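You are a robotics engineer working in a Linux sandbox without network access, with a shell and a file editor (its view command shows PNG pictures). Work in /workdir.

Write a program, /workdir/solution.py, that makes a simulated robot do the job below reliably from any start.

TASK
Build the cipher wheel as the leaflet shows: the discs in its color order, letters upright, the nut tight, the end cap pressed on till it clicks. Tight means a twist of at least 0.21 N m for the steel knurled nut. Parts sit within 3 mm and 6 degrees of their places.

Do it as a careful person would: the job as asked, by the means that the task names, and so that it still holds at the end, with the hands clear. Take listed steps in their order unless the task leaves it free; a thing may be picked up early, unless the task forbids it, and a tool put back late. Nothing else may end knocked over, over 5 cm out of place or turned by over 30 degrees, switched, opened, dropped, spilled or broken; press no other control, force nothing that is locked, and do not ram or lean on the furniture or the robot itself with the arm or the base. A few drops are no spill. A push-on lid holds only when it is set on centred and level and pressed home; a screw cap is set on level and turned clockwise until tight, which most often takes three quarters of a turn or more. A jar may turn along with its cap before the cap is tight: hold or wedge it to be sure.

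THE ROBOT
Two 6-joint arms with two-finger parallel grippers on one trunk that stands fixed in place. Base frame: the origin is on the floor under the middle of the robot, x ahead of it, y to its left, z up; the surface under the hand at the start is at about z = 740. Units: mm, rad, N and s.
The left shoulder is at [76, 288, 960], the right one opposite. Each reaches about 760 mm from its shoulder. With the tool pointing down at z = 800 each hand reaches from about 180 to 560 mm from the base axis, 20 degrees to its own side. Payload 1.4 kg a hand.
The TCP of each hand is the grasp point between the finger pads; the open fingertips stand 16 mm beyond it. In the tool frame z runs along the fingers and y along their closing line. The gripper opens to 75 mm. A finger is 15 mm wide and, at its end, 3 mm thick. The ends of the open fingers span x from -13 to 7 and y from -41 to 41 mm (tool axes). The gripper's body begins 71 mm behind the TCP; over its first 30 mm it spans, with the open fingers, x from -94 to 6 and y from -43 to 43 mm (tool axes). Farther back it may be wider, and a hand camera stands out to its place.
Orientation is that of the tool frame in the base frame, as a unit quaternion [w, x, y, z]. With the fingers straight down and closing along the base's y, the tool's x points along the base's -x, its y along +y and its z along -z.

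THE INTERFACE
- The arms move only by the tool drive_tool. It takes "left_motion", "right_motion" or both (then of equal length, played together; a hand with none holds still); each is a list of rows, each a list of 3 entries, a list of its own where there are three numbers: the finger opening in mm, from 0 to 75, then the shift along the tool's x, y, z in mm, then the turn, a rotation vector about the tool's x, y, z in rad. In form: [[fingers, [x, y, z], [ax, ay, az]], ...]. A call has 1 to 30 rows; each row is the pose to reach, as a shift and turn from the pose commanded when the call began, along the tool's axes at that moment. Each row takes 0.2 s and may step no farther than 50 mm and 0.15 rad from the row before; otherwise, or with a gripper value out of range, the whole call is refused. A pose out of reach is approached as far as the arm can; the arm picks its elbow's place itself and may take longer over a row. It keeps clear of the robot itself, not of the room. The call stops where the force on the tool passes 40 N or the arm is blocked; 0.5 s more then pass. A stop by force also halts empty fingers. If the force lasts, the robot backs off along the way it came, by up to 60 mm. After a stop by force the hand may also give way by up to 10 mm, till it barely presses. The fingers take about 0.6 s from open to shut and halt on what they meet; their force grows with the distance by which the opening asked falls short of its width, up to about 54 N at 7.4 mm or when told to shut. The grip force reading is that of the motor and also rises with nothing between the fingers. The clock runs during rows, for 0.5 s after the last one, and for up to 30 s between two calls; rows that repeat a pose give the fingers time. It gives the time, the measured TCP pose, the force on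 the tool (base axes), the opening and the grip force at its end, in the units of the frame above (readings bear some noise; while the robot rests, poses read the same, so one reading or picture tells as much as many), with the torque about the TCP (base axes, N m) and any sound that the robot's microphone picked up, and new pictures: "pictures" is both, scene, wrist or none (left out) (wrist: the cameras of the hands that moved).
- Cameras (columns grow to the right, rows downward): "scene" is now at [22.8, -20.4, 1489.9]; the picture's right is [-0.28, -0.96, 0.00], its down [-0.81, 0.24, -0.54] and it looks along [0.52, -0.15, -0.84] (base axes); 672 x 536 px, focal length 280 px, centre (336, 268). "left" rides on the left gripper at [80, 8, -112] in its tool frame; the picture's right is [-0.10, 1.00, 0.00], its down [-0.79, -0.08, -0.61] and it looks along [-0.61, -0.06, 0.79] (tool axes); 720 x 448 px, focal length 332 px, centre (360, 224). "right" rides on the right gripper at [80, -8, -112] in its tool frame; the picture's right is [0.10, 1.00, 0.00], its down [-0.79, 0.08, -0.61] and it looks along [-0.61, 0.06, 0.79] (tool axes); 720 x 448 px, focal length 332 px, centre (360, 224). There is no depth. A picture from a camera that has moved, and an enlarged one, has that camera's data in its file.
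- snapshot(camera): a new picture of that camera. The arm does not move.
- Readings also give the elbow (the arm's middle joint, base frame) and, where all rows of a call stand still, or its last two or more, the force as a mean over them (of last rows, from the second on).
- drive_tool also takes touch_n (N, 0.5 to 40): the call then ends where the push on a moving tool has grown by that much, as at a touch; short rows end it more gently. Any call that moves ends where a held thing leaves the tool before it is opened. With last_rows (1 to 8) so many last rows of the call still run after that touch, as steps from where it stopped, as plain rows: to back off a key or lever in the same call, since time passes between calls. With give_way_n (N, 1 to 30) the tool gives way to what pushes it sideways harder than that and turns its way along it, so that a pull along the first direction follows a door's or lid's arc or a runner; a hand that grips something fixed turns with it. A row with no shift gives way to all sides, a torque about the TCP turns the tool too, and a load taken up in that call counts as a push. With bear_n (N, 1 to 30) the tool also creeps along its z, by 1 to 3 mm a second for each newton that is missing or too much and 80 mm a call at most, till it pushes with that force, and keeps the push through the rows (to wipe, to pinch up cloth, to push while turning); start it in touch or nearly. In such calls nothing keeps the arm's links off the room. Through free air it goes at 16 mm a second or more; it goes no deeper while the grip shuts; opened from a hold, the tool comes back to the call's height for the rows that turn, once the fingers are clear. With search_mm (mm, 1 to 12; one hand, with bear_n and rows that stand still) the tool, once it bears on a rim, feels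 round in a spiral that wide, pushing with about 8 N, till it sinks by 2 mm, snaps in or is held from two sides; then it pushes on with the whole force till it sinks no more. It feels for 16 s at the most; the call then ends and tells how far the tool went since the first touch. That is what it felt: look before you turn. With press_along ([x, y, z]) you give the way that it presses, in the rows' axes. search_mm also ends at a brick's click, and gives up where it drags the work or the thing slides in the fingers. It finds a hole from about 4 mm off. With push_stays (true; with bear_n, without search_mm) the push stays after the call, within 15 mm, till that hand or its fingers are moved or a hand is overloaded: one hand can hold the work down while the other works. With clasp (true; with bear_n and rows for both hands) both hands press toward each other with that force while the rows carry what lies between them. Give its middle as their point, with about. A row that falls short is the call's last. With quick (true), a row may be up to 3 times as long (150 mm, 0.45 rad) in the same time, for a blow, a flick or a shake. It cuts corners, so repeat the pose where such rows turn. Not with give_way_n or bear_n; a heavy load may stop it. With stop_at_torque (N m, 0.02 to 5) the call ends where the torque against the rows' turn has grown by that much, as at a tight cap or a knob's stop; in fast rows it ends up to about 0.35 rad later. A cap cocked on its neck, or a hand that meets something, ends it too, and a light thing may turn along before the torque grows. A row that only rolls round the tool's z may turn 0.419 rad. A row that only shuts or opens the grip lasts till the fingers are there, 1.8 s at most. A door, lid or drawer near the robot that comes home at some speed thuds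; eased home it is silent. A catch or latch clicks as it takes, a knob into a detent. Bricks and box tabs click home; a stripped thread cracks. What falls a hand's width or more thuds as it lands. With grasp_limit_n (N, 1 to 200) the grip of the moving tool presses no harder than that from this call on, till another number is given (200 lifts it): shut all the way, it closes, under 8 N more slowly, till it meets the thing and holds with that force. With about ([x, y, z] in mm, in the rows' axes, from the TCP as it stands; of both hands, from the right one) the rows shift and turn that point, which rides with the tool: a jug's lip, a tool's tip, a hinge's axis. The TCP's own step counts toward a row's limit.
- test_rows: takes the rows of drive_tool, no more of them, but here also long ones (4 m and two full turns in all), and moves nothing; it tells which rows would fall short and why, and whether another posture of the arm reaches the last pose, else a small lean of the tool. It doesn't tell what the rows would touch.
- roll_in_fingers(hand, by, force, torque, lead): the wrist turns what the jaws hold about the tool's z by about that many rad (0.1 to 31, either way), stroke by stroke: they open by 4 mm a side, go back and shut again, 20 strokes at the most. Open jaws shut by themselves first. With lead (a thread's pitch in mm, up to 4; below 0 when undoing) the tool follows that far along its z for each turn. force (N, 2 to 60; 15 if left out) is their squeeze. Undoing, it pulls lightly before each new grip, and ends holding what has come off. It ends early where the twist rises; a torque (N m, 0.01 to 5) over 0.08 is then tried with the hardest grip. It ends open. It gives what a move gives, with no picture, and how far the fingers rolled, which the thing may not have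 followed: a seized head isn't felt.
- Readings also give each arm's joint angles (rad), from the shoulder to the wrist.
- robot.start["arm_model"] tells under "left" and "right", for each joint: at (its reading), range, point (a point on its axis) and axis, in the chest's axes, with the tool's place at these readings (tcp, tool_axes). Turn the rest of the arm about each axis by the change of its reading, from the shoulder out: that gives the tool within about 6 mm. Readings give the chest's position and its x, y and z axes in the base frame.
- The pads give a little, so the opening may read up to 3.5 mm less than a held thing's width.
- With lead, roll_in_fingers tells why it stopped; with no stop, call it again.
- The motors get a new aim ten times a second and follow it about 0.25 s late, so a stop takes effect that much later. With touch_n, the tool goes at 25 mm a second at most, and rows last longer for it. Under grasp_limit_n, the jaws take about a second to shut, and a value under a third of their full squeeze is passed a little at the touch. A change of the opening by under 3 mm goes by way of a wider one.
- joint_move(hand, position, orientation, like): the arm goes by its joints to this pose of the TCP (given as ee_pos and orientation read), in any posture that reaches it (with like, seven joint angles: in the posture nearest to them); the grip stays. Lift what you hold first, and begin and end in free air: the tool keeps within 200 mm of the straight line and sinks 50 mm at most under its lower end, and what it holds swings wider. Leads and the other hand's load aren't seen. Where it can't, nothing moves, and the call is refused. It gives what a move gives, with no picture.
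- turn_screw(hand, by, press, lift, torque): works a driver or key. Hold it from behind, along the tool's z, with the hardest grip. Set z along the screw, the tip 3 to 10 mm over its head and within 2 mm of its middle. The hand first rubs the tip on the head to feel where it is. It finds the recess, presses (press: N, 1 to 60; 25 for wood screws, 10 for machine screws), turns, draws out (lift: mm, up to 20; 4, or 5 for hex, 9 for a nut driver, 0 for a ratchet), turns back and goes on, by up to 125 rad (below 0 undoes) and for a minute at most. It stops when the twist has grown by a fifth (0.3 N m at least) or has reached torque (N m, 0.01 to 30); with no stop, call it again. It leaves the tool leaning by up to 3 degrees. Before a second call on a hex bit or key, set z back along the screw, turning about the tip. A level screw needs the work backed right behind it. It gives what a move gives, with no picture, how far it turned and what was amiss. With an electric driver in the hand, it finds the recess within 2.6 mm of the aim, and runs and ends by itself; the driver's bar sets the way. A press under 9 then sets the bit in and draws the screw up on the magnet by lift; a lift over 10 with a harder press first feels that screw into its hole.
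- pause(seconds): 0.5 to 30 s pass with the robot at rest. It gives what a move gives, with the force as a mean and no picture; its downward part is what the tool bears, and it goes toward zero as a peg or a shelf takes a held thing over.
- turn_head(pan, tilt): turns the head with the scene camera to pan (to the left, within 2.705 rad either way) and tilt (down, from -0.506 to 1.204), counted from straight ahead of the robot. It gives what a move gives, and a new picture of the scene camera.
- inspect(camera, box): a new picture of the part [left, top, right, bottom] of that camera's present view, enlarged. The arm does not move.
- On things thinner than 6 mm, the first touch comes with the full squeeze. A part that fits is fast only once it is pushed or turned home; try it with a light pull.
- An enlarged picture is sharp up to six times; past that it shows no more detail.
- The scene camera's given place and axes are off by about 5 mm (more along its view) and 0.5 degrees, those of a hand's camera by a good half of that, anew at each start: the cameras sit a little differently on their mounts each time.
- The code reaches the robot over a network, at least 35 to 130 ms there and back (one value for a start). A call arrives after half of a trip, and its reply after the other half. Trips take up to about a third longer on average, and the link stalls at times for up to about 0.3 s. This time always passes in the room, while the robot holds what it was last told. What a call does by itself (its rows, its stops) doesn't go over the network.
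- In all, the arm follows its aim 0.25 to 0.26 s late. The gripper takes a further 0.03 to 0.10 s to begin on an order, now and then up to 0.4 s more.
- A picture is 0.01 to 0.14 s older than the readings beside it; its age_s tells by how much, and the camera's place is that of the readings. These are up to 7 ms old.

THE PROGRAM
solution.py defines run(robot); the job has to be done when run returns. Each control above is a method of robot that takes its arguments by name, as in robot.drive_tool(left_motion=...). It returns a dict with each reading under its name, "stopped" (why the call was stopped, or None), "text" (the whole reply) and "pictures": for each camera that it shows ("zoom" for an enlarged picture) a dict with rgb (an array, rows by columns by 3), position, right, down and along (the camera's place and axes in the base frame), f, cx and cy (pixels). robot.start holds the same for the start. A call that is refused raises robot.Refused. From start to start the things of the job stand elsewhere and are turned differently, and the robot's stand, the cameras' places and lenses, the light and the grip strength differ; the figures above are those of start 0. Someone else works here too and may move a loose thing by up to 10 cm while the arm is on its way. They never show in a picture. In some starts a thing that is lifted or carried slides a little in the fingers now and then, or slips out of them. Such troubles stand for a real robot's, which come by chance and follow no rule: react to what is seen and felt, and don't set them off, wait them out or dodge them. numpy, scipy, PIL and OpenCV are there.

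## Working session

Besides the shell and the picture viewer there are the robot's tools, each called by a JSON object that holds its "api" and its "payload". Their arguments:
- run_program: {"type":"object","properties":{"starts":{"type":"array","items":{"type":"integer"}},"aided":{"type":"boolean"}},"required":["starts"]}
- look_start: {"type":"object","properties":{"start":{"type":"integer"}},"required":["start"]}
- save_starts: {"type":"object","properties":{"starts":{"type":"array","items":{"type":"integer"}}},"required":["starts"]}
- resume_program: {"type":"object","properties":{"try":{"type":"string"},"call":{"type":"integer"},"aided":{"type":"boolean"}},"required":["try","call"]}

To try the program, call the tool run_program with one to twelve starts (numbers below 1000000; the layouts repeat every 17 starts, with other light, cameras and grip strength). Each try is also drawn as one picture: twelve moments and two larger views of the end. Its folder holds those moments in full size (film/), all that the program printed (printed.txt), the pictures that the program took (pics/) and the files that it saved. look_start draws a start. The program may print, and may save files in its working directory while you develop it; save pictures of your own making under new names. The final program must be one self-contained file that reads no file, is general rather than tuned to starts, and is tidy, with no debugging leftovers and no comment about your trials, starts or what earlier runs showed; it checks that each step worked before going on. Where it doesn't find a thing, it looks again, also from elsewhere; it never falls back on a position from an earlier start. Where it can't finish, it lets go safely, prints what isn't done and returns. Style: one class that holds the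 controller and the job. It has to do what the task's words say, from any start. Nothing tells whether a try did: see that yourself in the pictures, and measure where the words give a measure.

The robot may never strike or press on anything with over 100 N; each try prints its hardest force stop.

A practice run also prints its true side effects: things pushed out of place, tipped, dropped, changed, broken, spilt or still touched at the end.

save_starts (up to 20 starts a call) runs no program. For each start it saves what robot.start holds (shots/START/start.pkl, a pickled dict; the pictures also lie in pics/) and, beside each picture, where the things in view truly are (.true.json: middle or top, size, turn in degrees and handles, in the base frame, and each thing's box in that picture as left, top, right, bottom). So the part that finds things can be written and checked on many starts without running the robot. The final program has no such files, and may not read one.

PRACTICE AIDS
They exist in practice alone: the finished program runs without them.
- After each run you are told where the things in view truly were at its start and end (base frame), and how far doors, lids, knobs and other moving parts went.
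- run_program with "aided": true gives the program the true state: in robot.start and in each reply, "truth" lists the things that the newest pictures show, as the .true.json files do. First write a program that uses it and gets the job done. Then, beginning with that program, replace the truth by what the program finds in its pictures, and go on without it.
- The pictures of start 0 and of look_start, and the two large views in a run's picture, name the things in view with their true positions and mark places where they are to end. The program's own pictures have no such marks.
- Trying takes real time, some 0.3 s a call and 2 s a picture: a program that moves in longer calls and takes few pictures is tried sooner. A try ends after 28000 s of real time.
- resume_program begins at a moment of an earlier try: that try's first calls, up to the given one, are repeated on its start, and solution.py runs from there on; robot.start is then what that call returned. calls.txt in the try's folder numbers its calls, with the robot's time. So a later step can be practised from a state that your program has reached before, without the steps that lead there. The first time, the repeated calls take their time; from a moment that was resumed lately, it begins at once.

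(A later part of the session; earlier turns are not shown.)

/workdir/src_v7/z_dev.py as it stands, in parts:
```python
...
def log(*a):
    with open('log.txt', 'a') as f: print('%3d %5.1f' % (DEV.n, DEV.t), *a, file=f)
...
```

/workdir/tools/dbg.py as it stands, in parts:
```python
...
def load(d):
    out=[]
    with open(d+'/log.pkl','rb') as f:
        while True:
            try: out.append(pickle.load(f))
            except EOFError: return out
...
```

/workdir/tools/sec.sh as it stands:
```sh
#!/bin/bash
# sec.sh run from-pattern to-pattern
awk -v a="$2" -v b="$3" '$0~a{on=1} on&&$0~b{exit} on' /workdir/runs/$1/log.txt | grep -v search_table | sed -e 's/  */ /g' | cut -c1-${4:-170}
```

```bash
cd /workdir; sed -n 481,960p src/e_job.py
```

```text
        here = self.foot.place
        sites = np.vstack([here.origin, grid(np.arange(280, 520, 10), spread(200, 10), [TABLE])])
        radii = np.array([radius_of(arm, sites) for arm in self.arms])
        costs = np.linalg.norm(sites - here.origin, axis=1) / 150 + 2.0 * (np.arange(len(sites)) > 0)
        costs += (np.maximum(radii - 470, 0) / 80).sum(0) + np.maximum(radii.min(0) - 460, 0) / 25 + 20 * (radii.min(0) > 505)
        plate = PLATE._replace(high=200)
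        blocking = {}
        for thing in self.loose_things()[1:]:
            points = to_world(thing.place, surface_points(thing.solids[:1]))
            room = solid_distance(plate, (points - sites[:, None]) @ here.axes).min(1)
            direct = np.any([(radius < 520) & (radius_of(arm, thing.place.origin) < 575)
                             for arm, radius in zip(self.arms, radii)], axis=0)
            blocking[thing.name] = room < 14
            if thing is self.holder:
                costs[1:] += 100 * shortfall(room[1:], 40)
                costs += 20 * ~direct
            else:
                costs += 1.5 * (blocking[thing.name] | ~direct)
        fixed = self.clutter[self.clutter[:, 2] < TABLE + 20]
        room = cKDTree(fixed[:, :2]).query(sites[1:, :2])[0] - math.hypot(*PLATE.size)
        costs[1:] += 10 * shortfall(room, 20) + 100 * shortfall(depth_inside(self.table, sites[1:]), 90)
        best = costs.argmin()
        return frame(sites[best], axes=here.axes), [t for t in self.loose_things()[2:] if best and blocking[t.name][best]]

    # ---- handling

    def take(self, part, planner):
        """Grasps and lifts the part as the planner says, planning anew if it lies elsewhere. Returns the arm."""
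        for _ in range(4):
            plan = planner()
            if plan is None:
                return None
            self.travel(plan.arm, raised(plan.take, part.rise), part.opening)
            self.sight(plan.arm, self.holder if part.slot else part, 18)
            change = self.grasp_pose(part, plan) - plan.take
            if np.linalg.norm(change[:3]) < 15 and abs(change[3]) < 0.2:
                self.grasp(plan.arm, part, plan)
                return plan.arm
        raise RuntimeError(f"the {part.name} does not stay in its place")

    def grasp_pose(self, part, plan):
        place, yaw = self.place_of(part), plan.take[3]
        if self.is_directed(part, place):
            yaw += wrapped(yaw_of(place) - yaw, math.pi)
        return gripping_poses(part, place, [yaw], [plan.take[4]], plan.offset)[0]

    def check_grip(self, arm, part):
        if abs(self.gap(arm) - part.width) > 2.5:
            raise RuntimeError(f"the fingers have not closed on the {part.name}")

    def close_in(self, arm, part, plan):
        """Lowers the open fingers round the part and shuts them. For a low part they first feel for the table."""
        above = min(max(solid.high for solid in part.solids) - part.tip + 8, part.rise)
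        self.move(arm, raised(self.grasp_pose(part, plan), above))
        low, landmark = part.tip < 10 and not part.adrift, self.holder if part.slot else part

        def height():
            return self.tip_height(arm) if low else (self.pose(arm) - self.grasp_pose(part, plan))[2]

        for force in (4, 8):
            touched = self.feel_down(arm, height() + 8 * low, force, look=True) and low
            if height() > 6:
                self.glance(arm, landmark, 10)
            if height() < 6:
                break
        else:
            raise RuntimeError(f"the fingers do not get down beside the {part.name}")
        if touched:
            arm.shift = arm.shift - height() * UP
        self.glance(arm, landmark, 0.5 if touched else 3)
        goal = np.r_[raised(self.grasp_pose(part, plan), low)[:4], self.pose(arm)[4:]]
        self.move(arm, goal, then=0, grasp_limit_n=200)

    def grasp(self, arm, part, plan):
        """Grasps the part, lifts it and measures how it sits in the fingers."""
        self.close_in(arm, part, plan)
        part.last_place, part.last_slot = self.place_of(part), part.slot or part.last_slot
        if not part.adrift:
            part.trail = part.last_place.origin[None]
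        part.place, part.slot, part.adrift = None, None, part is not self.foot
        self.update_models()
        self.check_grip(arm, part)
        grip = seen_from(self.tool(arm), part.last_place)
        squared = turned(np.cross(grip.axes[:, 2], unit(grip.axes[:, 2] * [1, 0, 1])))
        arm.held = part
        arm.grip = arm.grasp = frame(grip.origin * [1, 0, 1], axes=squared @ grip.axes)
        self.move(arm, raised(self.pose(arm), 42 if part is self.foot else 28), speed=15, look=True)
        if part is not self.foot and lean_of(part.last_place) < 1:
            self.hand_view(arm, 1.6)
            arm.grasp = arm.grip

    def upright_tilt(self, arm):
        """The tool's tilt at which its load is upright."""
        x, _, z = -arm.grip.axes[:, 2]
        return math.atan2(x, z)

    def holds_well(self, arm):
        return -16 * DEGREE < self.upright_tilt(arm) < arm.held.tilt + 8 * DEGREE

    def airy_pose(self, arm, tilt):
        """A pose near by with that tilt, high above a free stretch of the table."""
        spots, obstacles = grid(np.arange(260, 560, 20), np.arange(-340, 440, 20), [TABLE + 160]), self.obstacles()
        poses = np.array([[*spot, bearing_of(arm, spot), tilt, 0] for spot in spots])
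        room = np.minimum(cKDTree(obstacles[:, :2]).query(spots[:, :2])[0], depth_inside(self.table, spots))
        costs = holding_costs(arm, poses, 0, arm.held.width, obstacles) + 10 * shortfall(room, 110)
        return poses[np.argmin(costs + np.linalg.norm(spots - self.tool(arm).origin, axis=1) / 300)]

    def rehang(self, arm):
        """Measures in free air how the held post hangs. If it is askew, a light grip lets it swing down."""
        for tilts in np.array([[50, -10], [58, -20], [65, -30]]) * DEGREE:
            if not self.holds_well(arm):
                self.travel(arm, self.airy_pose(arm, tilts[int(self.upright_tilt(arm) > 0)]), look=False)
                self.drive(arm, [(0, np.zeros(3), np.zeros(3))] * 6, grasp_limit_n=1)
                self.set_fingers(arm, 0, grasp_limit_n=200)
                swing = turned([0, 20 * DEGREE - self.upright_tilt(arm), 0])
                arm.grip = frame(PAD + swing @ (arm.grip.origin - PAD), axes=swing @ arm.grip.axes)
            self.travel(arm, self.airy_pose(arm, 25 * DEGREE))
            view, tool = self.plain_hand_view(arm)
            hide_hand(view, tool, self.gap(arm) / 2, front_only=True)
            arm.grasp = seen_from(tool, find_swung_post(view, tool, placed_in(tool, arm.grip)))
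            self.hand_view(arm, 1.6)
            arm.grasp = arm.grip
            if self.holds_well(arm):
                return

    def carrying_pose(self, arm, target, yaw):
        """The tool pose near that yaw which has the held part upright at the target."""
        turn = yaw + math.pi / 2 - math.atan2(arm.grip.axes[1, 1], arm.grip.axes[1, 0])
        if is_angular(arm.held.solids):
            turn += wrapped(yaw_of(target) - turn, math.pi)
        axes = turned(turn * UP) @ arm.grip.axes.T
        return pose_of(arm, frame(target.origin - axes @ arm.grip.origin, axes=axes))

    def plan_putting(self, arm, target, rise):
        """The best yaw of the tool for lowering the held part by rise to the target; None if it is out of reach."""
        now = self.pose(arm)[3]
        yaws = [now] if arm.held is self.foot else bearing_of(arm, target.origin) + TURNS
        poses = np.array([self.carrying_pose(arm, target, yaw) for yaw in yaws])
        costs = holding_costs(arm, poses, rise, arm.held.width + 12, self.obstacles()) + 0.1 * abs(poses[:, 3] - now)
        costs += np.minimum(viewing_costs(raised(poses, rise), target.origin), 20) + self.unrest(len(poses))
        if arm.held in self.posts:
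            behind_discs = np.cos(poses[:, 3] - yaw_of(self.foot.place)) * np.sign(arm.held.x) > 0.6
            costs += 2 * behind_discs
        if costs.min() == np.inf:
            return None
        return SimpleNamespace(cost=costs.min(), yaw=poses[costs.argmin(), 3], target=target)

    def release(self, arm, rise):
        part, arm.held = arm.held, None
        self.set_fingers(arm, part.width + (7 if part in self.posts else 16))
        self.move(arm, raised(self.pose(arm), rise), speed=25, look=True)

    def put_down(self, arm, targets):
        """Sets the held part down at the first of the targets that suits the arm."""
        part = arm.held
        plan = first_good(self.plan_putting(arm, target, 30) for target in targets)
        if plan is None:
            self.lay_down(arm)
            raise RuntimeError(f"the {part.name} could not be set down upright")
        target = plan.target
        self.travel(arm, raised(self.carrying_pose(arm, target, plan.yaw), 30), look=False)
        for force in (10, 14) if part is self.foot else (4, 8):
            self.feel_down(arm, self.held_place(arm).origin[2] - target.origin[2] + 14, force)
            if self.held_place(arm).origin[2] < target.origin[2] + 8:
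                break
        part.adrift = False
        if part in self.posts:
            part.slot = part.last_slot
            self.update_models()
        else:
            self.set_place(part, self.held_place(arm), part.last_place)
        self.release(arm, 62 if part is self.foot else part.rise)
        self.sight(arm, self.holder if part.slot else part, 12)

    def lay_down(self, arm):
        """Lowers the load as it hangs until it touches the table, and lets go."""
        self.travel(arm, self.airy_pose(arm, 0), look=False)
        self.feel_down(arm, 145, 8)
        self.release(arm, 62)

    def put_aside(self, arm, site):
        """Sets the held part down where it is handy for the foot's site; a post goes back into its holder."""
        part = arm.held
        if part in self.posts:
            self.put_down(arm, [self.slot_place(part.last_slot)])
        else:
            self.put_down(arm, self.free_places(part, arm, site))

    def relay(self, part, site):
        """Moves a part to a free place that is handy for the foot's site."""
        arm = self.take(part, partial(self.plan_relay, part, site))
        if arm is None:
            raise RuntimeError(f"the {part.name} is out of reach")
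        self.put_aside(arm, site)

    def peek(self, arm, part, plan):
        """Takes the held part to the foot, but so far aside that the camera still sees the axle's tip."""
        above = raised(self.carrying_pose(arm, plan.target, plan.yaw), part.fall)
        ahead, left = turned(above[3] * UP).T[:2]
        hidden = part.solids[0].size[0] + 9 - HOVER * math.tan(above[4] + CAMERA_SLANT)
        aside = np.outer([1, 0.5, 0], ahead) * max(hidden, 0) * (part not in self.posts)
        if part is self.bridge:
            aside = np.outer([25, -25, 0], left)
        poses = above + np.pad(aside, ((0, 0), (0, 3)))
        self.travel(arm, poses[np.minimum(reach_margin(arm, poses), 3).argmax()])
        self.sight(arm, self.foot, 14)

    def line_up(self, arm, part, yaw, offset):
        """Brings the held part, by eye, just above where it goes in, or beside that by the offset."""
        for look in range(7):
            if not self.holds_well(arm):
                raise RuntimeError(f"the {part.name} has turned in the fingers")
            target, here = self.seat_of(part, part.entry + 6), self.pose(arm)
            target.origin += offset
            step = self.carrying_pose(arm, target, yaw) - here
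            if abs(step[3:] * [is_angular(part.solids), 1, 1]).max() < (1.5 + 0.5 * look) * DEGREE:
                step = np.r_[target.origin - self.held_place(arm).origin, 0, 0, 0]
                if -4 < step[2] < 2.5:
                    step[2] = 0
                    if look and np.linalg.norm(step) < 0.7 + 0.15 * look:
                        return
            self.move(arm, here + step, speed=20, look=True)
            self.sight(arm, self.foot, 6, lean=0.3 * DEGREE)

    def lower_in(self, arm, part, slack):
        """Lowers the held part by feel, and tells whether it has gone in; it may hang lower than it seems by slack."""
        for force in (5, 9):
            height = self.held_place(arm).origin[2] - TABLE
            self.feel_down(arm, height - part.lowest + 6 * (part.lowest == part.seat), force)
            miss = self.held_place(arm).origin - self.seat_of(part, part.lowest).origin
            if miss[2] < max(4, slack + 2.5):
                return np.hypot(*miss[:2]) < 12
        return False

    def depth_error(self, arm, part):
        """How far off the part seems to be while it rests where it should have gone in.

        Its height is known then, and what the picture gets wrong in that, it gets wrong along the line of sight.
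        """
        view = self.sight(arm, self.foot, 6, lean=0.3 * DEGREE)
        place = self.held_place(arm).origin
        ray, error = place - view.origin, place[2] - TABLE - part.entry
        return ray * error / ray[2] * (-7 < error < 10)

    def insert(self, arm, part, plan):
        """Brings the held part to the foot and feels it in, trying round about if it does not go in at once."""
        self.peek(arm, part, plan)
        error, slack = np.zeros(3), 0
        for offset in OFFSETS:
            self.line_up(arm, part, plan.yaw, error * [1, 1, error[2] > 0] + offset)
            if self.lower_in(arm, part, slack):
                return
            error = self.depth_error(arm, part)
            slack = max(slack, error[2])
            sunk = TABLE + part.entry - self.held_place(arm).origin[2]
            self.move(arm, raised(self.pose(arm), 8 + max(sunk, 0)), speed=15)
        raise RuntimeError(f"the {part.name} does not go on")

    def press_cap(self, arm):
        for force in (14, 22, 30):
            if "snap" not in self.heard:
                self.feel_down(arm, force + 10, force)
        if "snap" not in self.heard:
            raise RuntimeError("the end cap does not click")

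    # ---- the steps

    def get_ready(self):
        """Calibrates both hands and sets the foot where they reach it."""
        self.require(self.foot)
        self.empty_hands()
        if not self.calibrated:
            self.calibrate()
        for thing in self.loose_things():
            self.require(thing)
        site, in_the_way = self.plan_site()
        for part in in_the_way:
            self.relay(part, site)
        if np.linalg.norm(site.origin - self.foot.place.origin) > 10:
            arm = self.take(self.foot, lambda: self.plan_transfer(self.foot, frame(site.origin, axes=self.foot.place.axes), 62))
            if arm is None:
                raise RuntimeError("the foot is out of reach")
            self.put_down(arm, [frame(site.origin, axes=self.foot.last_place.axes)])

    def fetch(self, part):
        """Returns the arm that holds the part, and its plan for setting it on the foot."""
        for _ in range(3):
            arm = self.arm_with(part)
            doubtful = arm is not None
            if not arm:
                self.empty_hands()
                self.require(self.holder if part.slot else part)
                if part in self.posts and not any(post in self.built for post in self.posts):
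                    self.order_posts()
                arm = self.take(part, lambda: self.plan_assembly(part))
            if not arm:
                if part in self.posts:
                    break
                self.relay(part, self.foot.place)
                continue
            if part in self.posts and (doubtful or not self.holds_well(arm)):
                self.rehang(arm)
            plan = self.holds_well(arm) and self.plan_putting(arm, self.seat_of(part, part.lowest), part.fall)
            if plan:
                return arm, plan
            self.empty_hands()
        raise RuntimeError(f"no hand brings the {part.name} to the foot")

    def has_landed_well(self, part):
        """Looks whether a part that has left the fingers above its seat has gone on."""
        if not part.adrift or self.arm_with(part) or part is self.cap and "snap" not in self.heard:
            return False
        passed = np.linalg.norm((part.trail - self.seat_of(part, 0).origin)[:, :2], axis=1).min() < 30
        return passed and self.confirm_seated(part)

    def add(self, part):
        self.require(self.foot)
        if self.has_landed_well(part):
            return
        (arm, plan), self.heard = self.fetch(part), ""
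        self.insert(arm, part, plan)
        if part is self.cap:
            self.press_cap(arm)
        self.release(arm, max(40, part.fall - 6))
        if not self.confirm_seated(part, arm):
            raise RuntimeError(f"the {part.name} is not seen in its place")

    def order_posts(self):
        """The first post is the one that is easier to take, and goes into the farther hole."""
        first, second = self.posts
        arm = min(self.arms, key=lambda arm: radius_of(arm, self.holder.place.origin))
        if radius_of(arm, self.seat_of(first, 0).origin) < radius_of(arm, self.seat_of(second, 0).origin):
            first.x, second.x = second.x, first.x
        if first.slot and second.slot:
            costs = {}
            for _ in range(2):
                first.slot, second.slot = second.slot, first.slot
                plan = self.plan_assembly(first)
                costs[first.slot] = plan.cost if plan else np.inf
            first.slot, second.slot = sorted(costs, key=costs.get)

    def stroke_poses(self, yaws, tilts):
        return holding_poses(self.foot.place.origin + (NUT_SEAT + 5) * UP, yaws, tilts, PAD * UP)

    def plan_strokes(self):
        """The arm, tilt and range of yaws that turn the nut fastest."""
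        best = SimpleNamespace(time=np.inf)
        obstacles = self.obstacles(self.foot)
        for arm in self.arms:
            yaws = bearing_of(arm, self.foot.place.origin) + spread(100, 5) * DEGREE
            for tilt in STROKE_TILTS:
                poses = self.stroke_poses(yaws, [tilt])
                runs, count = ndimage.label((reach_margin(arm, poses) > 5) & (clearance(poses, obstacles, self.nut.opening) > 8))
                for run in range(1, count + 1):
                    span = yaws[runs == run]
                    time = 3.5 / (np.ptp(span) + 1e-3) + (2.8 if tilt else 1.0) + tilt + 0.1 * arm.parked
                    if time < best.time and np.ptp(span) > 0.5:
                        best = SimpleNamespace(time=time, arm=arm, tilt=tilt, first=span[-1], last=span[0])
        if best.time == np.inf:
            raise RuntimeError("no hand can turn the nut")
        return best

    def turn_about_axle(self, plan, angle, opening, **options):
        axis = self.tool(plan.arm).axes.T @ UP if plan.tilt else -UP
        angles = np.linspace(0, angle, math.ceil(abs(angle) / (0.14 if plan.tilt else 0.26)) + 1)
        rows = [(opening, np.zeros(3), axis * turn) for turn in angles]
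        return self.drive(plan.arm, rows, about=(PAD * UP).tolist(), **options)

    def open_round_nut(self, plan, yaw):
        """Opens the fingers, turns them back to the yaw and centres them on the nut."""
        self.turn_about_axle(plan, yaw - self.pose(plan.arm)[3], self.nut.opening, look=True)
        self.sight(plan.arm, self.foot, 6)
        self.move(plan.arm, self.stroke_poses([yaw], [plan.tilt])[0])

    def tighten(self):
        """Runs the nut down in strokes with a light grip, then twists it tight with a hard one."""
        self.require(self.foot)
        plan = self.plan_strokes()
        arm = plan.arm
        poses = self.stroke_poses(np.linspace(plan.last, plan.first, 9), STROKE_TILTS)
        entry = poses[holding_costs(arm, poses, 30, self.nut.opening, self.obstacles(self.foot)).argmin()]
        self.travel(arm, raised(entry, 30), self.nut.opening)
        self.sight(arm, self.foot, 14)
        self.move(arm, self.stroke_poses([entry[3]], [entry[4]])[0], speed=15)
        self.move(arm, self.stroke_poses([entry[3]], [plan.tilt])[0], speed=25)
        for _ in range(round(9 * 2 * math.pi / (plan.first - plan.last))):
            self.open_round_nut(plan, plan.first)
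            stopped = self.turn_about_axle(plan, plan.last - plan.first, 0, grasp_limit_n=12, stop_at_torque=0.12)
            self.check_grip(arm, self.nut)
            descent = NUT_LEAD * (plan.first - self.pose(arm)[3]) / (2 * math.pi)
            self.nut_height = max(NUT_SEAT, self.nut_height - descent)
            self.update_models()
            if (stopped or self.nut_height == NUT_SEAT) and self.twist_tight(plan):
                break
        else:
            raise RuntimeError("the nut does not get tight")
        self.set_fingers(arm, self.nut.opening)
        self.move(arm, self.stroke_poses([self.pose(arm)[3]], [entry[4]])[0], speed=25)
        self.move(arm, raised(self.pose(arm), 30), speed=25, look=True)
        view = self.sight(arm, self.foot, 8)
        shown = max(np.arange(NUT_SEAT, THREAD_TOP + 1), key=lambda z: showing(view, moved([NUT], z), self.foot.place))
        if min(shown, self.nut_height) > NUT_SEAT + 2.5:
            raise RuntimeError("the nut sticks above the bridge")
        self.nut_height = NUT_SEAT
        self.update_models()

    def twist_tight(self, plan):
        """Twists the nut in small steps, leaning on it so that the foot stays put. Tells whether it is tight."""
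        arm, twists = plan.arm, []
        self.open_round_nut(plan, min(plan.first, plan.last + 2.2))
        self.set_fingers(arm, 0, grasp_limit_n=200)
        self.check_grip(arm, self.nut)
        self.move(arm, raised(self.pose(arm), -10), speed=10)
        while self.pose(arm)[3] > plan.last + 0.05 and len(twists) < 30:
            axis = self.tool(arm).axes.T @ UP
            self.drive(arm, [(0, np.zeros(3), -0.08 * axis)] * 3, about=(PAD * UP).tolist())
            twists.append(self.state[arm.name + "_moment"][2])
            if len(twists) >= 3 and np.median(twists[-3:]) > NUT_TWIST + WRIST_FRICTION + 0.08:
                tight = True
                break
        else:
            tight = False
        self.move(arm, raised(self.pose(arm), 10), speed=10)
        return tight

    def back_off(self):
        """Opens the empty hands a little and lifts the hands clear of what they were working on."""
        for arm in self.arms:
            if arm.held is self.foot:
                self.put_down(arm, [self.foot.last_place])
            elif not arm.parked:
                if not arm.held:
                    self.set_fingers(arm, min(75, max(arm.opening, self.gap(arm) + 8)))
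                self.move(arm, raised(self.pose(arm), 25), speed=15)

    def empty_hands(self):
        for arm in self.arms:
            if arm.held and self.foot.place and self.holder.place:
                self.put_aside(arm, self.foot.place)
            elif arm.held:
                self.lay_down(arm)

    def withdraw(self):
        self.empty_hands()
        for arm in self.arms:
            self.park(arm)

    def attempt(self, title, action, tries):
        """Tries the action, with a fresh look at the table after each setback, and tells whether it is done."""
        for self.setbacks in range(tries):
            try:
                if not self.surveyed:
                    if self.table is not None:
                        self.back_off()
                    self.survey()
                    self.surveyed = True
                action()
                return True
            except (RuntimeError, self.robot.Refused) as trouble:
                print(f"Trying to {title}: {trouble}.")
                self.surveyed = False
        return False

    def build(self):
        steps = [("set the foot within reach", self.get_ready)]
        steps += [(f"put on the {part.name}", partial(self.add, part))
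                  for part in (*self.discs, *self.posts, self.bridge, self.nut)]
        steps += [("tighten the nut", self.tighten), ("press on the end cap", partial(self.add, self.cap))]
        while steps and self.attempt(*steps[0], TRIES):
            steps.pop(0)
        self.attempt("take the hands away", self.withdraw, 2)
        print("Not done: " + "; ".join(title for title, _ in steps) + "." if steps else "The cipher wheel is built.")


def run(robot):
    CipherWheelBuilder(robot).build()
```

```bash
cd /workdir; cat src/z_dev.py; cat mk.sh
```

```text
# ================================================================ development logging
import pickle, time, traceback, copy, os
np.set_printoptions(precision=1, suppress=True, linewidth=200)
DEV = SimpleNamespace(n=0, t=0.0, truth=[], b=None, pics={}, cpu=time.process_time())
def log(*a):
    with open('log.txt', 'a') as f: print('%3d %5.1f' % (DEV.n, DEV.t), *a, file=f)
def dump(name, obj):
    with open(name, 'ab') as f: pickle.dump(obj, f)
class Proxy:
    def __init__(s, robot): s.r = robot; s.start = robot.start; s.Refused = robot.Refused; s.keep('start', {}, robot.start)
    def keep(s, name, kw, r):
        DEV.t = r.get('t', DEV.t)
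        if r.get('truth'): DEV.truth = r['truth']
        dump('log.pkl', (DEV.n, name, {k: v for k, v in r.items() if k != 'pictures'}, kw))
        if name == 'drive_tool':
            h = 'left' if 'left_motion' in kw else 'right'
            extra = [l for l in r['text'].split('\n') if not l.startswith(('t:', 'left_', 'right_', 'chest', 'head pan', 'stops so far', 'stopped', 'truth')) and 'joints allow' not in l]
            st = r['stopped']
            if st and 'changed by as much' in st: st = 'TOUCH ' + st[11:17]
            opts = {k: v for k, v in kw.items() if k in ('touch_n', 'search_mm', 'stop_at_torque')}
            log('     drive', h[0], len(kw[h + '_motion']), opts or '', np.array(r[h + '_ee_pos']), 'gap', r[h + '_finger_gap'], 'F', r[h + '_force'], 'M', r[h + '_moment'], st or '', [e[:200] for e in extra] or '')
    def __getattr__(s, name):
        def call(**kw):
            r = getattr(s.r, name)(**kw); DEV.n += 1; s.keep(name, kw, r); return r
        return call
def pack(view):
    key = hash(view.rgb[::16, ::16].tobytes())
    if key not in DEV.pics:
        DEV.pics[key] = 'v%03d_%d.png' % (DEV.n, len(DEV.pics)); os.makedirs('views', exist_ok=True)
        cv2.imwrite('views/' + DEV.pics[key], np.uint8(view.rgb[..., ::-1] * 255 + .5), [cv2.IMWRITE_PNG_COMPRESSION, 1])
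    return dict(file=DEV.pics[key], origin=view.origin.copy(), axes=view.axes.copy(), focal=view.focal, centre=view.centre, clear=np.packbits(view.clear), screens=[[plain(list(a)), b] for a, b in view.screens])
def plain(x):
    if isinstance(x, Solid): return ('Solid', tuple(x))
    if isinstance(x, (list, tuple)): return [plain(v) for v in x]
    return copy.deepcopy(x)
def spy(name, describe):
    inner = globals()[name]
    def outer(view, *a, **k):
        a += tuple(k.values()); t = time.process_time(); r = inner(view, *a)
        dump('views.pkl', (DEV.n, name, pack(view), [plain(v) for v in a if not isinstance(v, np.ndarray) or v.size < 50], plain(r), DEV.truth))
        log('   ', name, describe(r, *a), '%.1fs' % (time.process_time() - t))
        return r
    globals()[name] = outer
def deg(v): return np.degrees(v)
for nm in ('locate_foot',): spy(nm, lambda r, s, g, *a: 'm %.2f e %.2f q %.2f d %s yaw %.1f lean %s' % (r.match, r.edges, r.quality, r.origin - g.origin, deg(wrapped(yaw_of(r) - yaw_of(g))), deg(r.axes[:2, 2])))
spy('locate_fallen_post', lambda r, g, *a: 'm %.2f from %s to %s axis %s true %s' % (r.match, to_world(g, POST_MIDDLE), to_world(r, POST_MIDDLE), r.axes[:, 2] * 100, truth_of('brass post')))
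spy('locate', lambda r, s, g, *a: '%s m %.2f q %.2f d %s yaw %.1f lean %s' % (s[0].colour, r.match, r.quality, r.origin - g.origin, deg(wrapped(yaw_of(r) - yaw_of(g))), deg(r.axes[:2, 2])))
spy('fit_held', lambda r, t, s, g, d: '%s m %.2f q %.2f d %s rot %s' % ('SLID' if r.slid else '', r.match, r.quality, (r.origin - g.origin) @ t.axes, deg(Rotation.from_matrix(r.axes @ g.axes.T).as_rotvec() @ t.axes)))
spy('fit_held_post', lambda r, t, s, g, d: '%s q %.2f d %s rot %s' % ('SLID' if r.slid else '', r.quality, (r.origin - g.origin) @ t.axes, deg(Rotation.from_matrix(r.axes @ g.axes.T).as_rotvec() @ t.axes)))
spy('fit_fingertips', lambda r, t, g: 'q %.2f %s' % (r.quality, to_local(t, r.origin)))
spy('showing', lambda r, *a: '%.2f' % r)
spy('search_table', lambda r, s, *a: s[0].colour + ' ' + ' '.join('%.2f@%d,%d' % (p.match, *p.origin[:2]) for p in sorted(r, key=lambda p: -p.match)[:2]))
def true_of(name, near):
    key = {'nut': 'knurled', 'first post': 'brass post', 'second post': 'brass post'}.get(name, name.replace(' disc', ' cipher'))
    c = [t for t in DEV.truth if key in t['name']]
    return min(c, key=lambda t: np.linalg.norm(np.subtract(t['centre'], near))) if c else None
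def trace(name, after=None):
    inner = getattr(CipherWheelBuilder, name)
    def outer(self, *a, **k):
        names = [getattr(v, 'name') for v in a if hasattr(v, 'name')]
        if not after: log('==' if name in ('add', 'tighten', 'get_ready', 'survey', 'relay', 'back_off') else ' -', name, *names)
        try: r = inner(self, *a, **k)
        except RuntimeError as e:
            if not getattr(e, 'told', 0): log('!!', name, e); e.told = 1
            raise
        if after: after(self, r, *a, **k)
        return r
    setattr(CipherWheelBuilder, name, outer)
def after_sight(self, r, arm, thing, *a, **k):
    if arm.held and thing is self.foot:
        est = self.held_place(arm).origin - self.seat_of(arm.held, 0).origin
        h, f = true_of(arm.held.name, self.held_place(arm).origin + 50 * UP), true_of('foot', 0)
        if h and f:
            y = f['yaw'] * DEGREE; y = yaw_of(self.foot.place) + wrapped(y - yaw_of(self.foot.place), math.pi)
            tr = np.subtract(h['centre'], f['centre']) - arm.held.x * np.array([math.cos(y), math.sin(y), 0]); tr[2] = h['foot_top_z'][0] - TABLE
            mid = to_world(self.held_place(arm), max(s.high for s in arm.held.solids) / 2 * UP) - self.seat_of(arm.held, 0).origin; mid[2] = est[2]
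            log('    OVER est', est, 'true', tr, 'tilt', h['tilt'], 'ERR', mid - tr)
        else: log('    OVER est', est)
def after_plan(self, r, *a):
    log('    plan', r and '%s cost %.1f tilt %.0f take yaw %.0f' % (r.arm.name, r.cost, deg(r.take[4]), deg(r.take[3])))
for name in ('add', 'tighten', 'get_ready', 'survey', 'relay', 'back_off', 'calibrate', 'grasp', 'put_down', 'line_up', 'lower_in', 'release', 'twist_tight', 'press_cap', 'confirm_seated', 'look_at', 'peek'): trace(name)
trace('plan_putting', lambda s, r, *a: log('    put yaw', r and (round(deg(r.yaw)), round(float(r.cost), 1)))); trace('sight', after_sight); trace('plan_transfer', after_plan)
trace('depth_error', lambda s, r, *a: log('    depth error', r))
trace('plan_site', lambda s, r: log('    site', r[0].origin, 'from', s.foot.place.origin, [t.name for t in r[1]]))
trace('plan_strokes', lambda s, r: log('    strokes', r.arm.name, deg([r.tilt, r.first, r.last])))
trace('measure_errors', lambda s, r, arm: log('    lean', deg(Rotation.from_matrix(r[0]).as_rotvec()), 'shift', r[1]))
def run(robot):
    try:
        b = CipherWheelBuilder(Proxy(robot))
        if BUILT:
            b.built = [*b.discs, *b.posts, b.bridge, b.nut][:BUILT]
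            for p in b.posts:
                if p in b.built: p.slot = None
            b.update_models()
            inner = b.add; b.add = lambda part: None if part in b.built else inner(part)
            b.plan_site = lambda: (b.foot.place, [])
        HOOK(b)
        b.build()
    except Exception:
        log(traceback.format_exc()); print(traceback.format_exc()[-600:])
    log('END cpu %.0f' % (time.process_time() - DEV.cpu))
def truth_of(key): return [(t['centre'], t['tilt'], t['yaw']) for t in DEV.truth if key in t['name']]
spy('find_swung_post', lambda r, t, g: 'ends %.2f alpha %.1f' % (r.match, deg(math.atan2(*(-r.axes[:, 2] @ t.axes)[[0, 2]]))))
for name in ('rehang', 'lay_down', 'has_landed_well', 'require', 'fetch'): trace(name)
trace('rehang', lambda s, r, arm: log('    hangs at', deg(s.upright_tilt(arm)), 'tool tilt', deg(s.pose(arm)[4]), truth_of('brass post')))
def drop_test(b, drops):
    """Opens the fingers on purpose for two rows: name -> list of (move since the grasp, share of its rows)."""
    inner, count = b.drive, {}
    def drive(arm, rows, *a, **k):
        for other in b.arms:
            if not other.held: count[other.name] = 0
        todo = arm.held and drops.get(arm.held.name)
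        if todo:
            if count[arm.name] == todo[0][0]:
                at = min(int(todo.pop(0)[1] * len(rows)), len(rows) - 1)
                rows = list(rows) + [rows[-1]] * 3
                rows[at:at + 2] = [(arm.held.width + 12, *r[1:]) for r in rows[at:at + 2]]
                log('EXP drop', arm.held.name, at, len(rows))
            count[arm.name] += 1
        return inner(arm, rows, *a, **k)
    b.drive = drive
def HOOK(b):
    start = int(os.getcwd().split('start')[-1])
    if start in DROPS: drop_test(b, DROPS[start])
    if 3000 <= start < 4000:
        b.discs = []; b.update_models()
        inner = b.add; b.add = lambda part: None if part is b.cap else inner(part)
DROPS = {3000: {'first post': [(1, .3)], 'second post': [(0, .7)]},
         3001: {'first post': [(1, .5)], 'second post': [(1, .2)]},
         3002: {'first post': [(0, .9)], 'second post': [(1, .6)]},
         3003: {'first post': [(1, .1)], 'second post': [(1, .4)]},
         3004: {'first post': [(1, .7)], 'bridge': [(1, .4)]},
         3005: {'second post': [(1, .4)], 'nut': [(1, .4)]}}
#!/bin/bash
# mk.sh dev [built] | final
cd /workdir
if [ "$1" = final ]; then cat src/[a-y]_*.py > solution.py; else cat src/[a-z]_*.py > solution.py; echo "BUILT = ${2:-0}" >> solution.py; fi
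python3 -m py_compile solution.py && wc -l solution.py
```

```bash
cd /workdir; bash tools/sec.sh 026_start3004 '== add nut' '!!' 170 | head -50; grep -n '!!' runs/026_start3004/log.txt | cut -c1-150; ls runs/026_start3004 runs/026_start3004/film
```

```text
101 315.7 == add nut
101 315.7 - require foot
101 315.7 - has_landed_well nut
101 315.7 - fetch nut
101 315.7 - require nut
101 315.7 plan right cost 7.5 tilt 25 take yaw 170
102 322.4 drive l 16 [160.9 437.7 951.1] gap 39.2 F [0.5, 1.1, 0.7] M [-0.03, -0.01, 0.01] 
103 328.0 drive r 18 [ 285.7 -145.4 949.2] gap 51.9 F [-1.1, -0.5, -0.9] M [0.04, 0.02, -0.01] 
104 332.2 drive r 18 [225.9 134.1 812.2] gap 51.9 F [0.5, 1.3, -0.2] M [0.01, 0.01, 0.01] 
105 333.2 drive r 2 [223.6 135.6 806.7] gap 51.9 F [0.1, 0.1, 0.2] M [-0.02, 0.01, 0.03] 
105 333.2 locate steel m 0.48 q 0.58 d [-1.6 -1.6 2.4] yaw 0.0 lean [0.1 0.3] 0.2s
105 333.2 - grasp right nut
106 334.5 drive r 2 [220.7 132.7 785. ] gap 51.9 F [0.2, -0.6, 0.9] M [0.0, -0.02, 0.01] 
107 335.5 drive r 7 {'touch_n': 4} [220.7 132.3 782.3] gap 51.9 F [-0.3, -1.1, 0.6] M [-0.01, -0.03, 0.01] ["right hand out of reach, approached as far as the arm can: ro
107 335.5 locate steel m 0.40 q 0.66 d [ 0.1 0.8 -0.4] yaw 0.0 lean [0.1 0.5] 0.2s
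108 336.6 drive r 6 {'touch_n': 8} [220.7 132.3 782.3] gap 51.9 F [-1.4, -0.3, 1.1] M [0.02, -0.01, 0.03] ["right hand out of reach, approached as far as the arm can: row
108 336.6 locate steel m 0.48 q 0.65 d [ 0. -0. 0.] yaw 0.0 lean [0.1 0.5] 0.2s
68: 19  71.1 !! peek the first post has slipped out of the fingers
419: 81 248.4 !! peek the bridge has slipped out of the fingers
515:108 336.6 !! grasp the fingers do not get down beside the nut
546:121 372.7 !! grasp the fingers do not get down beside the nut
576:133 408.4 !! grasp the fingers do not get down beside the nut
608:147 445.3 !! grasp the fingers do not get down beside the nut
646:161 483.6 !! grasp the fingers do not get down beside the nut
677:174 519.8 !! grasp the fingers do not get down beside the nut
715:188 558.4 !! grasp the fingers do not get down beside the nut
runs/026_start3004:
calls.txt
film
film.png
log.pkl
log.txt
pics
printed.txt
solution.py
views
views.pkl

runs/026_start3004/film:
00_0s.png
01_31s.png
02_71s.png
03_105s.png
04_141s.png
05_175s.png
06_236s.png
07_286s.png
08_351s.png
09_423s.png
10_528s.png
11_574s.png
```

```bash
cd /workdir; grep -n "out of reach" runs/026_start3004/log.txt | cut -c1-420 | head -14; grep -n "plan " runs/026_start3004/log.txt | tail -9; python3 - <<'E'
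import pickle
f=open('/workdir/runs/026_start3004/log.pkl','rb')
while True:
    try: n,name,r,kw=pickle.load(f)
    except EOFError: break
    if n in (106,107): print(n, r['text'][:1500]); print()
E
```

```text
511:107 335.5      drive r 7 {'touch_n': 4} [220.7 132.3 782.3] gap 51.9 F [-0.3, -1.1, 0.6] M [-0.01, -0.03, 0.01]  ["right hand out of reach, approached as far as the arm can: row 2 (row 2: the arm would meet the robot's body; short by 8.0 mm and 0.0 rad)"]
513:108 336.6      drive r 6 {'touch_n': 8} [220.7 132.3 782.3] gap 51.9 F [-1.4, -0.3, 1.1] M [0.02, -0.01, 0.03]  ["right hand out of reach, approached as far as the arm can: row 1 (row 1: the arm would meet the robot's body; short by 4.0 mm and 0.0 rad)"]
542:120 371.7      drive r 7 {'touch_n': 4} [222.  134.1 780.9] gap 52.1 F [-1.0, -2.1, 0.8] M [0.01, 0.06, 0.04]  ["right hand out of reach, approached as far as the arm can: row 2 (row 2: the arm would meet the robot's body; short by 5.0 mm and 0.0 rad)"]
544:121 372.7      drive r 6 {'touch_n': 8} [222.  134.2 780.9] gap 52.1 F [-0.2, -0.6, -0.1] M [0.02, 0.05, 0.03]  ["right hand out of reach, approached as far as the arm can: row 1 (row 1: the arm would meet the robot's body; short by 4.0 mm and 0.0 rad)"]
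572:132 407.4      drive r 7 {'touch_n': 4} [222.7 132.9 780.7] gap 52.3 F [0.6, -0.1, 1.2] M [0.02, -0.02, -0.01]  ["right hand out of reach, approached as far as the arm can: row 2 (row 2: the arm would meet the robot's body; short by 5.0 mm and 0.0 rad)"]
574:133 408.4      drive r 6 {'touch_n': 8} [222.7 132.8 780.7] gap 52.3 F [-0.5, -0.7, -0.2] M [-0.03, 0.0, -0.02]  ["right hand out of reach, approached as far as the arm can: row 1 (row 1: the arm would meet the robot's body; short by 5.0 mm and 0.0 rad)"]
604:146 444.2      drive r 7 {'touch_n': 4} [222.4 131.1 774.5] gap 51.9 F [0.8, 1.1, 1.5] M [-0.17, 0.17, -0.02] TOUCH row 5  ["right hand out of reach, approached as far as the arm can: row 4 (row 4: the arm would meet the robot's body; short by 6.0 mm and 0.0 rad)"]
606:147 445.3      drive r 5 {'touch_n': 8} [222.4 131.1 774.5] gap 51.9 F [0.9, 1.9, 1.8] M [-0.15, 0.16, -0.02]  ["right hand out of reach, approached as far as the arm can: row 1 (row 1: the arm would meet the robot's body; short by 4.0 mm and 0.0 rad)"]
642:160 482.5      drive r 7 {'touch_n': 4} [223.7 132.8 779.3] gap 52.1 F [-0.2, -1.4, 2.2] M [-0.08, 0.06, -0.01]  ["right hand out of reach, approached as far as the arm can: row 2 (row 2: the arm would meet the robot's body; short by 4.0 mm and 0.0 rad)"]
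644:161 483.6      drive r 6 {'touch_n': 8} [223.7 132.8 779.3] gap 52.1 F [-0.1, -0.6, -0.1] M [-0.02, 0.04, 0.03]  ["right hand out of reach, approached as far as the arm can: row 1 (row 1: the arm would meet the robot's body; short by 5.0 mm and 0.0 rad)"]
673:173 518.7      drive r 7 {'touch_n': 4} [220.  135.1 776.2] gap 52.2 F [1.7, 2.5, 0.5] M [-0.11, 0.11, -0.01]  ["right hand out of reach, approached as far as the arm can: row 3 (row 3: the arm would meet the robot's body; short by 5.0 mm and 0.0 rad)"]
675:174 519.8      drive r 5 {'touch_n': 8} [220.1 134.8 775.9] gap 52.2 F [0.4, 1.0, 1.2] M [-0.12, 0.14, -0.03]  ["right hand out of reach, approached as far as the arm can: row 1 (row 1: the arm would meet the robot's body; short by 5.0 mm and 0.0 rad)"]
711:187 557.3      drive r 7 {'touch_n': 4} [221.4 134.2 782.1] gap 51.7 F [0.3, -0.5, 0.5] M [0.01, 0.0, 0.02]  ["right hand out of reach, approached as far as the arm can: row 2 (row 2: the arm would meet the robot's body; short by 6.0 mm and 0.0 rad)"]
713:188 558.4      drive r 6 {'touch_n': 8} [221.4 134.1 782.1] gap 51.7 F [-0.2, -0.1, 0.1] M [0.01, 0.02, 0.02]  ["right hand out of reach, approached as far as the arm can: row 1 (row 1: the arm would meet the robot's body; short by 4.0 mm and 0.0 rad)"]
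635:155 460.0     plan left cost 258.5 tilt -5 take yaw 50
666:168 497.1     plan right cost 13.7 tilt 25 take yaw 180
698:182 534.8     plan right cost 20.4 tilt 25 take yaw 170
699:182 534.8     plan right cost 19.4 tilt 25 take yaw 180
700:182 534.8     plan right cost 20.3 tilt 25 take yaw 170
701:182 534.8     plan right cost 30.7 tilt 25 take yaw 170
702:182 534.8     plan left cost 58.2 tilt 0 take yaw -30
703:182 534.8     plan right cost 27.5 tilt 25 take yaw 180
704:182 534.8     plan left cost 62.8 tilt 0 take yaw -30
106 t: 334.5
left_ee_pos: [160.8, 437.5, 950.9]
left_orientation: [0.005, -0.461, 0.885, 0.055]
left_force: [0.6, 0.5, -0.1]
left_moment: [0.02, -0.05, -0.01]
left_finger_gap: 39.2
left_finger_force: 0.1
left_joint angles: [-0.866, -0.267, 0.0, 2.166, 1.194, 1.669, 0.091]
left_elbow: [28.5, 264.1, 1214.7]
right_ee_pos: [220.7, 132.7, 785.0]
right_orientation: [-0.025, 0.97, -0.088, -0.225]
right_force: [0.2, -0.6, 0.9]
right_moment: [0.0, -0.02, 0.01]
right_finger_gap: 51.9
right_finger_force: 0.1
right_joint angles: [1.143, 0.965, 0.0, 1.182, 1.103, 1.127, -1.841]
right_elbow: [156.7, -81.5, 1108.9]
right joints allow a turn about the tool's z of: [4.014, -0.175]
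chest position: [0.1, -0.1, 959.9]
chest axes: [[1.0, 0.0, 0.0], [0.0, 1.0, 0.0], [0.0, 0.0, 1.0]]
head pan, tilt: [0.002, 1.082]

107 t: 335.5
left_ee_pos: [160.8, 437.5, 950.9]
left_orientation: [0.005, -0.461, 0.885, 0.055]
left_force: [-0.3, 1.0, 0.6]
left_moment: [-0.01, 0.01, -0.03]
left_finger_gap: 39.2
left_finger_force: 0.0
left_joint angles: [-0.866, -0.267, 0.0, 2.166, 1.194, 1.669, 0.091]
left_elbow: [28.5, 264.1, 1214.7]
right_ee_pos: [220.7, 132.3, 782.3]
right_orientation: [-0.024, 0.97, -0.088, -0.225]
right_force: [-0.3, -1.1, 0.6]
right_moment: [-0.01, -0.03, 0.01]
right_finger_gap: 51.9
right_finger_force: 0.0
right_joint angles: [1.143, 0.969, 0.0, 1.183, 1.101, 1.127, -1.841]
right_elbow: [160.5, -82.8, 1108.7]
right hand out of reach, approached as far as the arm can: row 2 (row 2: the arm would meet the robot's body; short by 8.0 mm and 0.0 rad)
right joints allow a turn about the tool's z of: [0.0, -0.175]
chest position: [0.1, -0.1, 959.9]
chest axes: [[1.0, 0.0, 0.0], [0.0, 1.0, 0.0], [0.0, 0.0, 1.0]]
head pan, tilt: [0.002, 1.082]
```

```bash
cd /workdir; ls dev tools; grep -l test_rows dev/* tools/* runs/*/solution.py 2>/dev/null | head; grep -h "out of reach" runs/0[12]*/log.txt | grep -o "(row [0-9]*: [^;]*" | sed 's/row [0-9]*: //' | sort | uniq -c; for f in runs/02*/log.txt runs/018*/log.txt; do c=$(grep -c "out of reach" $f); [ $c -gt 0 ] && echo $f $c; done
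```

```text
dev:
base.py
bench.pkl
body.npy
colours.pkl
e1.py
e2.py
e3.py
e4.py
e4lib.py
e5.py
e6.py
e7.py
e8.py
res_bands-p.pkl
res_base-near.pkl
res_base-p.pkl
res_base.pkl
res_col-2-p.pkl
res_col-3-p.pkl
res_col-4-p.pkl
res_col-5-p.pkl
res_col-p.pkl
res_new-near.pkl
res_new-p.pkl
seat.pkl
seat2.pkl
var_bands.py
var_col.py
vis0.py

tools:
axle.py
bench.py
bias.py
body.py
body2.py
cl.py
col.py
colours.py
colours2.py
colours3.py
crop.py
crop2.py
d1.py
dbg.py
dims.py
ed.py
f1.py
f2.py
f3.py
h1.py
held.py
kin0.py
layouts.py
leafbench.py
leafhit.py
lg.sh
loc.py
mkbench.py
mock.py
mont.py
neg.py
nutjolt.py
over.py
p1.py
p2.py
p3.py
postfit.py
replay.py
s1.py
seatbench.py
seatbench2.py
seatbench3.py
seatshow.py
sec.sh
selw.py
showbench.py
slide.py
t1.py
t2.py
t3.py
tw.py
runs/017_start35/solution.py
runs/020_start52/solution.py
     25 (joint 4 at its end (1 is at the shoulder)
     28 (the arm would meet the robot's body
runs/021_start46/log.txt 3
runs/022_start50/log.txt 2
runs/023_start2007/log.txt 2
runs/024_start63/log.txt 2
runs/026_start3004/log.txt 14
runs/018_start40/log.txt 12
runs/018_start43/log.txt 1
runs/018_start52/log.txt 4
```

```bash
cd /workdir; cat tools/body.py tools/body2.py | head -80; grep -h "would meet" runs/0[12]*/log.txt | cut -c1-110 | head -30; python3 -c "
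import numpy as np; a=np.load('dev/body.npy'); print(a.shape, a[:3])"; grep -n "test_rows" -B12 -A12 runs/020_start52/solution.py | tail -50
```

```text
exec(open('/workdir/tools/dbg.py').read())
import re,collections
out=pickle.load(open('runs/017_start35/probe.pkl','rb'))
T=collections.defaultdict(list); kinds=collections.Counter(); data=[]
for p,t in out:
    m=re.search(r"row 2: ([^;]*); short by ([\d.]+) mm and ([\d.]+)",t); r1='row 1:' in t
    if r1 or not m: s='   -' 
    else:
        kinds[m[1]]+=1; s='%3d%s'%(20+float(m[2]),'b' if 'body' in m[1] else '?')
        if 'body' in m[1]: data.append(np.r_[20+float(m[2]),p[1:]])
    T[(round(p[4]/DEGREE),int(p[1]))].append(s)
print(kinds)
for k,v in T.items(): print('%2d %4d'%k,' | '.join(' '.join(v[i:i+4]) for i in range(0,20,4)))
np.save('dev/body.npy',np.array(data))
exec(open('/workdir/tools/dbg.py').read())
arm=SimpleNamespace(side=-1,lean=np.eye(3),shift=np.zeros(3))
d=np.load('dev/body.npy'); err=[]
for p in d:
    P=np.tile(p,(300,1)); P[:,0]=np.arange(330,30,-1); m=reach_margin(arm,P)
    ok=np.nonzero(m>0)[0]
    if not len(ok): continue
    k=ok[0]; bad=np.nonzero(m[k:]<0)[0]; x=P[k+bad[0],0] if len(bad) else 30
    err.append(x-p[0])
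    if x-p[0]<-4: print(p[:3],np.degrees(p[3:5]),x)
print(np.percentile(err,[0,10,50,90,100]))
 10  32.1      drive r 18  [ 145.6 -301.1  976.9] gap 75.2 F [0.3, -0.6, -1.7] M [-0.01, -0.03, 0.02]  ["right
  9  32.0      drive r 18  [ 140.5 -357.5  952.5] gap 75.2 F [-0.3, 0.5, 0.9] M [-0.01, -0.04, 0.0]  ["right h
 11  36.5      drive r 18  [ 147.4 -352.2  946.9] gap 75.2 F [1.0, -1.3, 0.1] M [-0.02, -0.03, 0.04]  ["right 
 13  41.7      drive r 18  [ 129.6 -396.8  930.1] gap 75.2 F [0.0, -0.5, 0.9] M [-0.01, -0.02, 0.0]  ["right h
 15  46.6      drive r 14  [ 142.9 -384.2  913.2] gap 75.2 F [0.1, -0.3, 0.7] M [-0.02, 0.0, -0.03]  ["right h
 16  50.0      drive l 18  [156.4 310.4 943.1] gap 66.1 F [-0.3, 0.3, 0.8] M [-0.03, 0.0, 0.02]  ["left hand o
  3 272.8      drive r 18  [ 101.1  -31.  1002.9] gap 75.1 F [-0.5, 0.9, -0.2] M [0.01, 0.02, 0.03]  ["right h
  4 273.5      drive r 18  [ 101.1  -31.  1002.9] gap 75.1 F [0.5, 0.2, 1.1] M [0.03, -0.01, 0.01]  ["right ha
  5 274.3      drive r 18  [ 101.2  -31.  1002.9] gap 75.1 F [-0.6, -0.4, -0.4] M [0.01, 0.02, -0.03]  ["right
  6 275.0      drive r 18  [ 101.2  -31.  1002.9] gap 75.1 F [-0.6, -0.7, 0.4] M [0.02, 0.03, -0.01]  ["right 
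 16  62.1      drive l 6 {'touch_n': 4} [ 241.  -116.6  768. ] gap 66.0 F [-1.0, 1.0, 0.3] M [-0.01, 0.05, -0.
 17  63.0      drive l 4 {'touch_n': 8} [ 241.  -116.6  768. ] gap 66.0 F [-0.6, 0.7, 0.4] M [-0.01, 0.02, 0.0
 28  96.0      drive l 6 {'touch_n': 4} [ 242.7 -116.8  769. ] gap 65.6 F [0.8, -0.2, 0.3] M [0.0, 0.04, 0.0] 
 29  96.8      drive l 4 {'touch_n': 8} [ 242.7 -116.8  769. ] gap 65.6 F [0.4, -1.0, -0.3] M [-0.02, 0.03, -0
107 335.5      drive r 7 {'touch_n': 4} [220.7 132.3 782.3] gap 51.9 F [-0.3, -1.1, 0.6] M [-0.01, -0.03, 0.01
108 336.6      drive r 6 {'touch_n': 8} [220.7 132.3 782.3] gap 51.9 F [-1.4, -0.3, 1.1] M [0.02, -0.01, 0.03]
120 371.7      drive r 7 {'touch_n': 4} [222.  134.1 780.9] gap 52.1 F [-1.0, -2.1, 0.8] M [0.01, 0.06, 0.04] 
121 372.7      drive r 6 {'touch_n': 8} [222.  134.2 780.9] gap 52.1 F [-0.2, -0.6, -0.1] M [0.02, 0.05, 0.03]
132 407.4      drive r 7 {'touch_n': 4} [222.7 132.9 780.7] gap 52.3 F [0.6, -0.1, 1.2] M [0.02, -0.02, -0.01]
133 408.4      drive r 6 {'touch_n': 8} [222.7 132.8 780.7] gap 52.3 F [-0.5, -0.7, -0.2] M [-0.03, 0.0, -0.02
146 444.2      drive r 7 {'touch_n': 4} [222.4 131.1 774.5] gap 51.9 F [0.8, 1.1, 1.5] M [-0.17, 0.17, -0.02] 
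147 445.3      drive r 5 {'touch_n': 8} [222.4 131.1 774.5] gap 51.9 F [0.9, 1.9, 1.8] M [-0.15, 0.16, -0.02] 
160 482.5      drive r 7 {'touch_n': 4} [223.7 132.8 779.3] gap 52.1 F [-0.2, -1.4, 2.2] M [-0.08, 0.06, -0.01
161 483.6      drive r 6 {'touch_n': 8} [223.7 132.8 779.3] gap 52.1 F [-0.1, -0.6, -0.1] M [-0.02, 0.04, 0.03
173 518.7      drive r 7 {'touch_n': 4} [220.  135.1 776.2] gap 52.2 F [1.7, 2.5, 0.5] M [-0.11, 0.11, -0.01] 
174 519.8      drive r 5 {'touch_n': 8} [220.1 134.8 775.9] gap 52.2 F [0.4, 1.0, 1.2] M [-0.12, 0.14, -0.03] 
187 557.3      drive r 7 {'touch_n': 4} [221.4 134.2 782.1] gap 51.7 F [0.3, -0.5, 0.5] M [0.01, 0.0, 0.02]  [
188 558.4      drive r 6 {'touch_n': 8} [221.4 134.1 782.1] gap 51.7 F [-0.2, -0.1, 0.1] M [0.01, 0.02, 0.02] 
(170, 6) [[ 186.         -420.          757.           -0.87266463    0.
     0.        ]
 [ 172.         -420.          757.            0.            0.
     0.        ]
 [ 217.         -420.          757.            0.87266463    0.
     0.        ]]
664-    for name,side in SIDE.items():
665-        arm=SimpleNamespace(name=name,side=side,lean=np.eye(3),shift=np.zeros(3))
666-        w,x,y,z=st[name+'_orientation']; R=Rotation.from_quat([x,y,z,w]).as_matrix(); p0=np.array(st[name+'_ee_pos'])
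667-        now=pose_of(arm,frame(p0,axes=R))
668-        def row(pose,o): return [o,list(map(float,(pose[:3]-p0)@R)),list(map(float,Rotation.from_matrix(R.T@axes_of(pose)).as_rotvec()))]
669-        if name=='right': continue
670-        for yy in (199,100,0):
671-          for yaw in (-50,-72,-90,-110,-130):
672-            for tilt in (-10,0,15):
673-              for o in (30,66):
674-                a=np.array([340,yy,757,yaw*DEGREE,tilt*DEGREE,0]); b=a.copy(); b[0]=140
675-                if reach_margin(arm,a[None])[0]<0: continue
676:                r=robot.test_rows(left_motion=[row((now+raised(a,150))/2,o),row(raised(a,150),o),row(a,o),row(b,o)])
677-                t=r['text']; m=re.search(r'row 4: ([^;]*); short by ([\d.]+) mm',t)
678-                P=np.tile(a,(200,1)); P[:,0]=np.arange(340,140,-1); mm=reach_margin(arm,P); bad=np.nonzero(mm<0)[0]
679-                print(yy,yaw,tilt,o,'model',P[bad[0],0] if len(bad) else None,'true',(140+float(m.group(2)),m.group(1)[:40]) if m else t[:100], 'EARLY' if re.search(r'row [123]:',t) else '')
```

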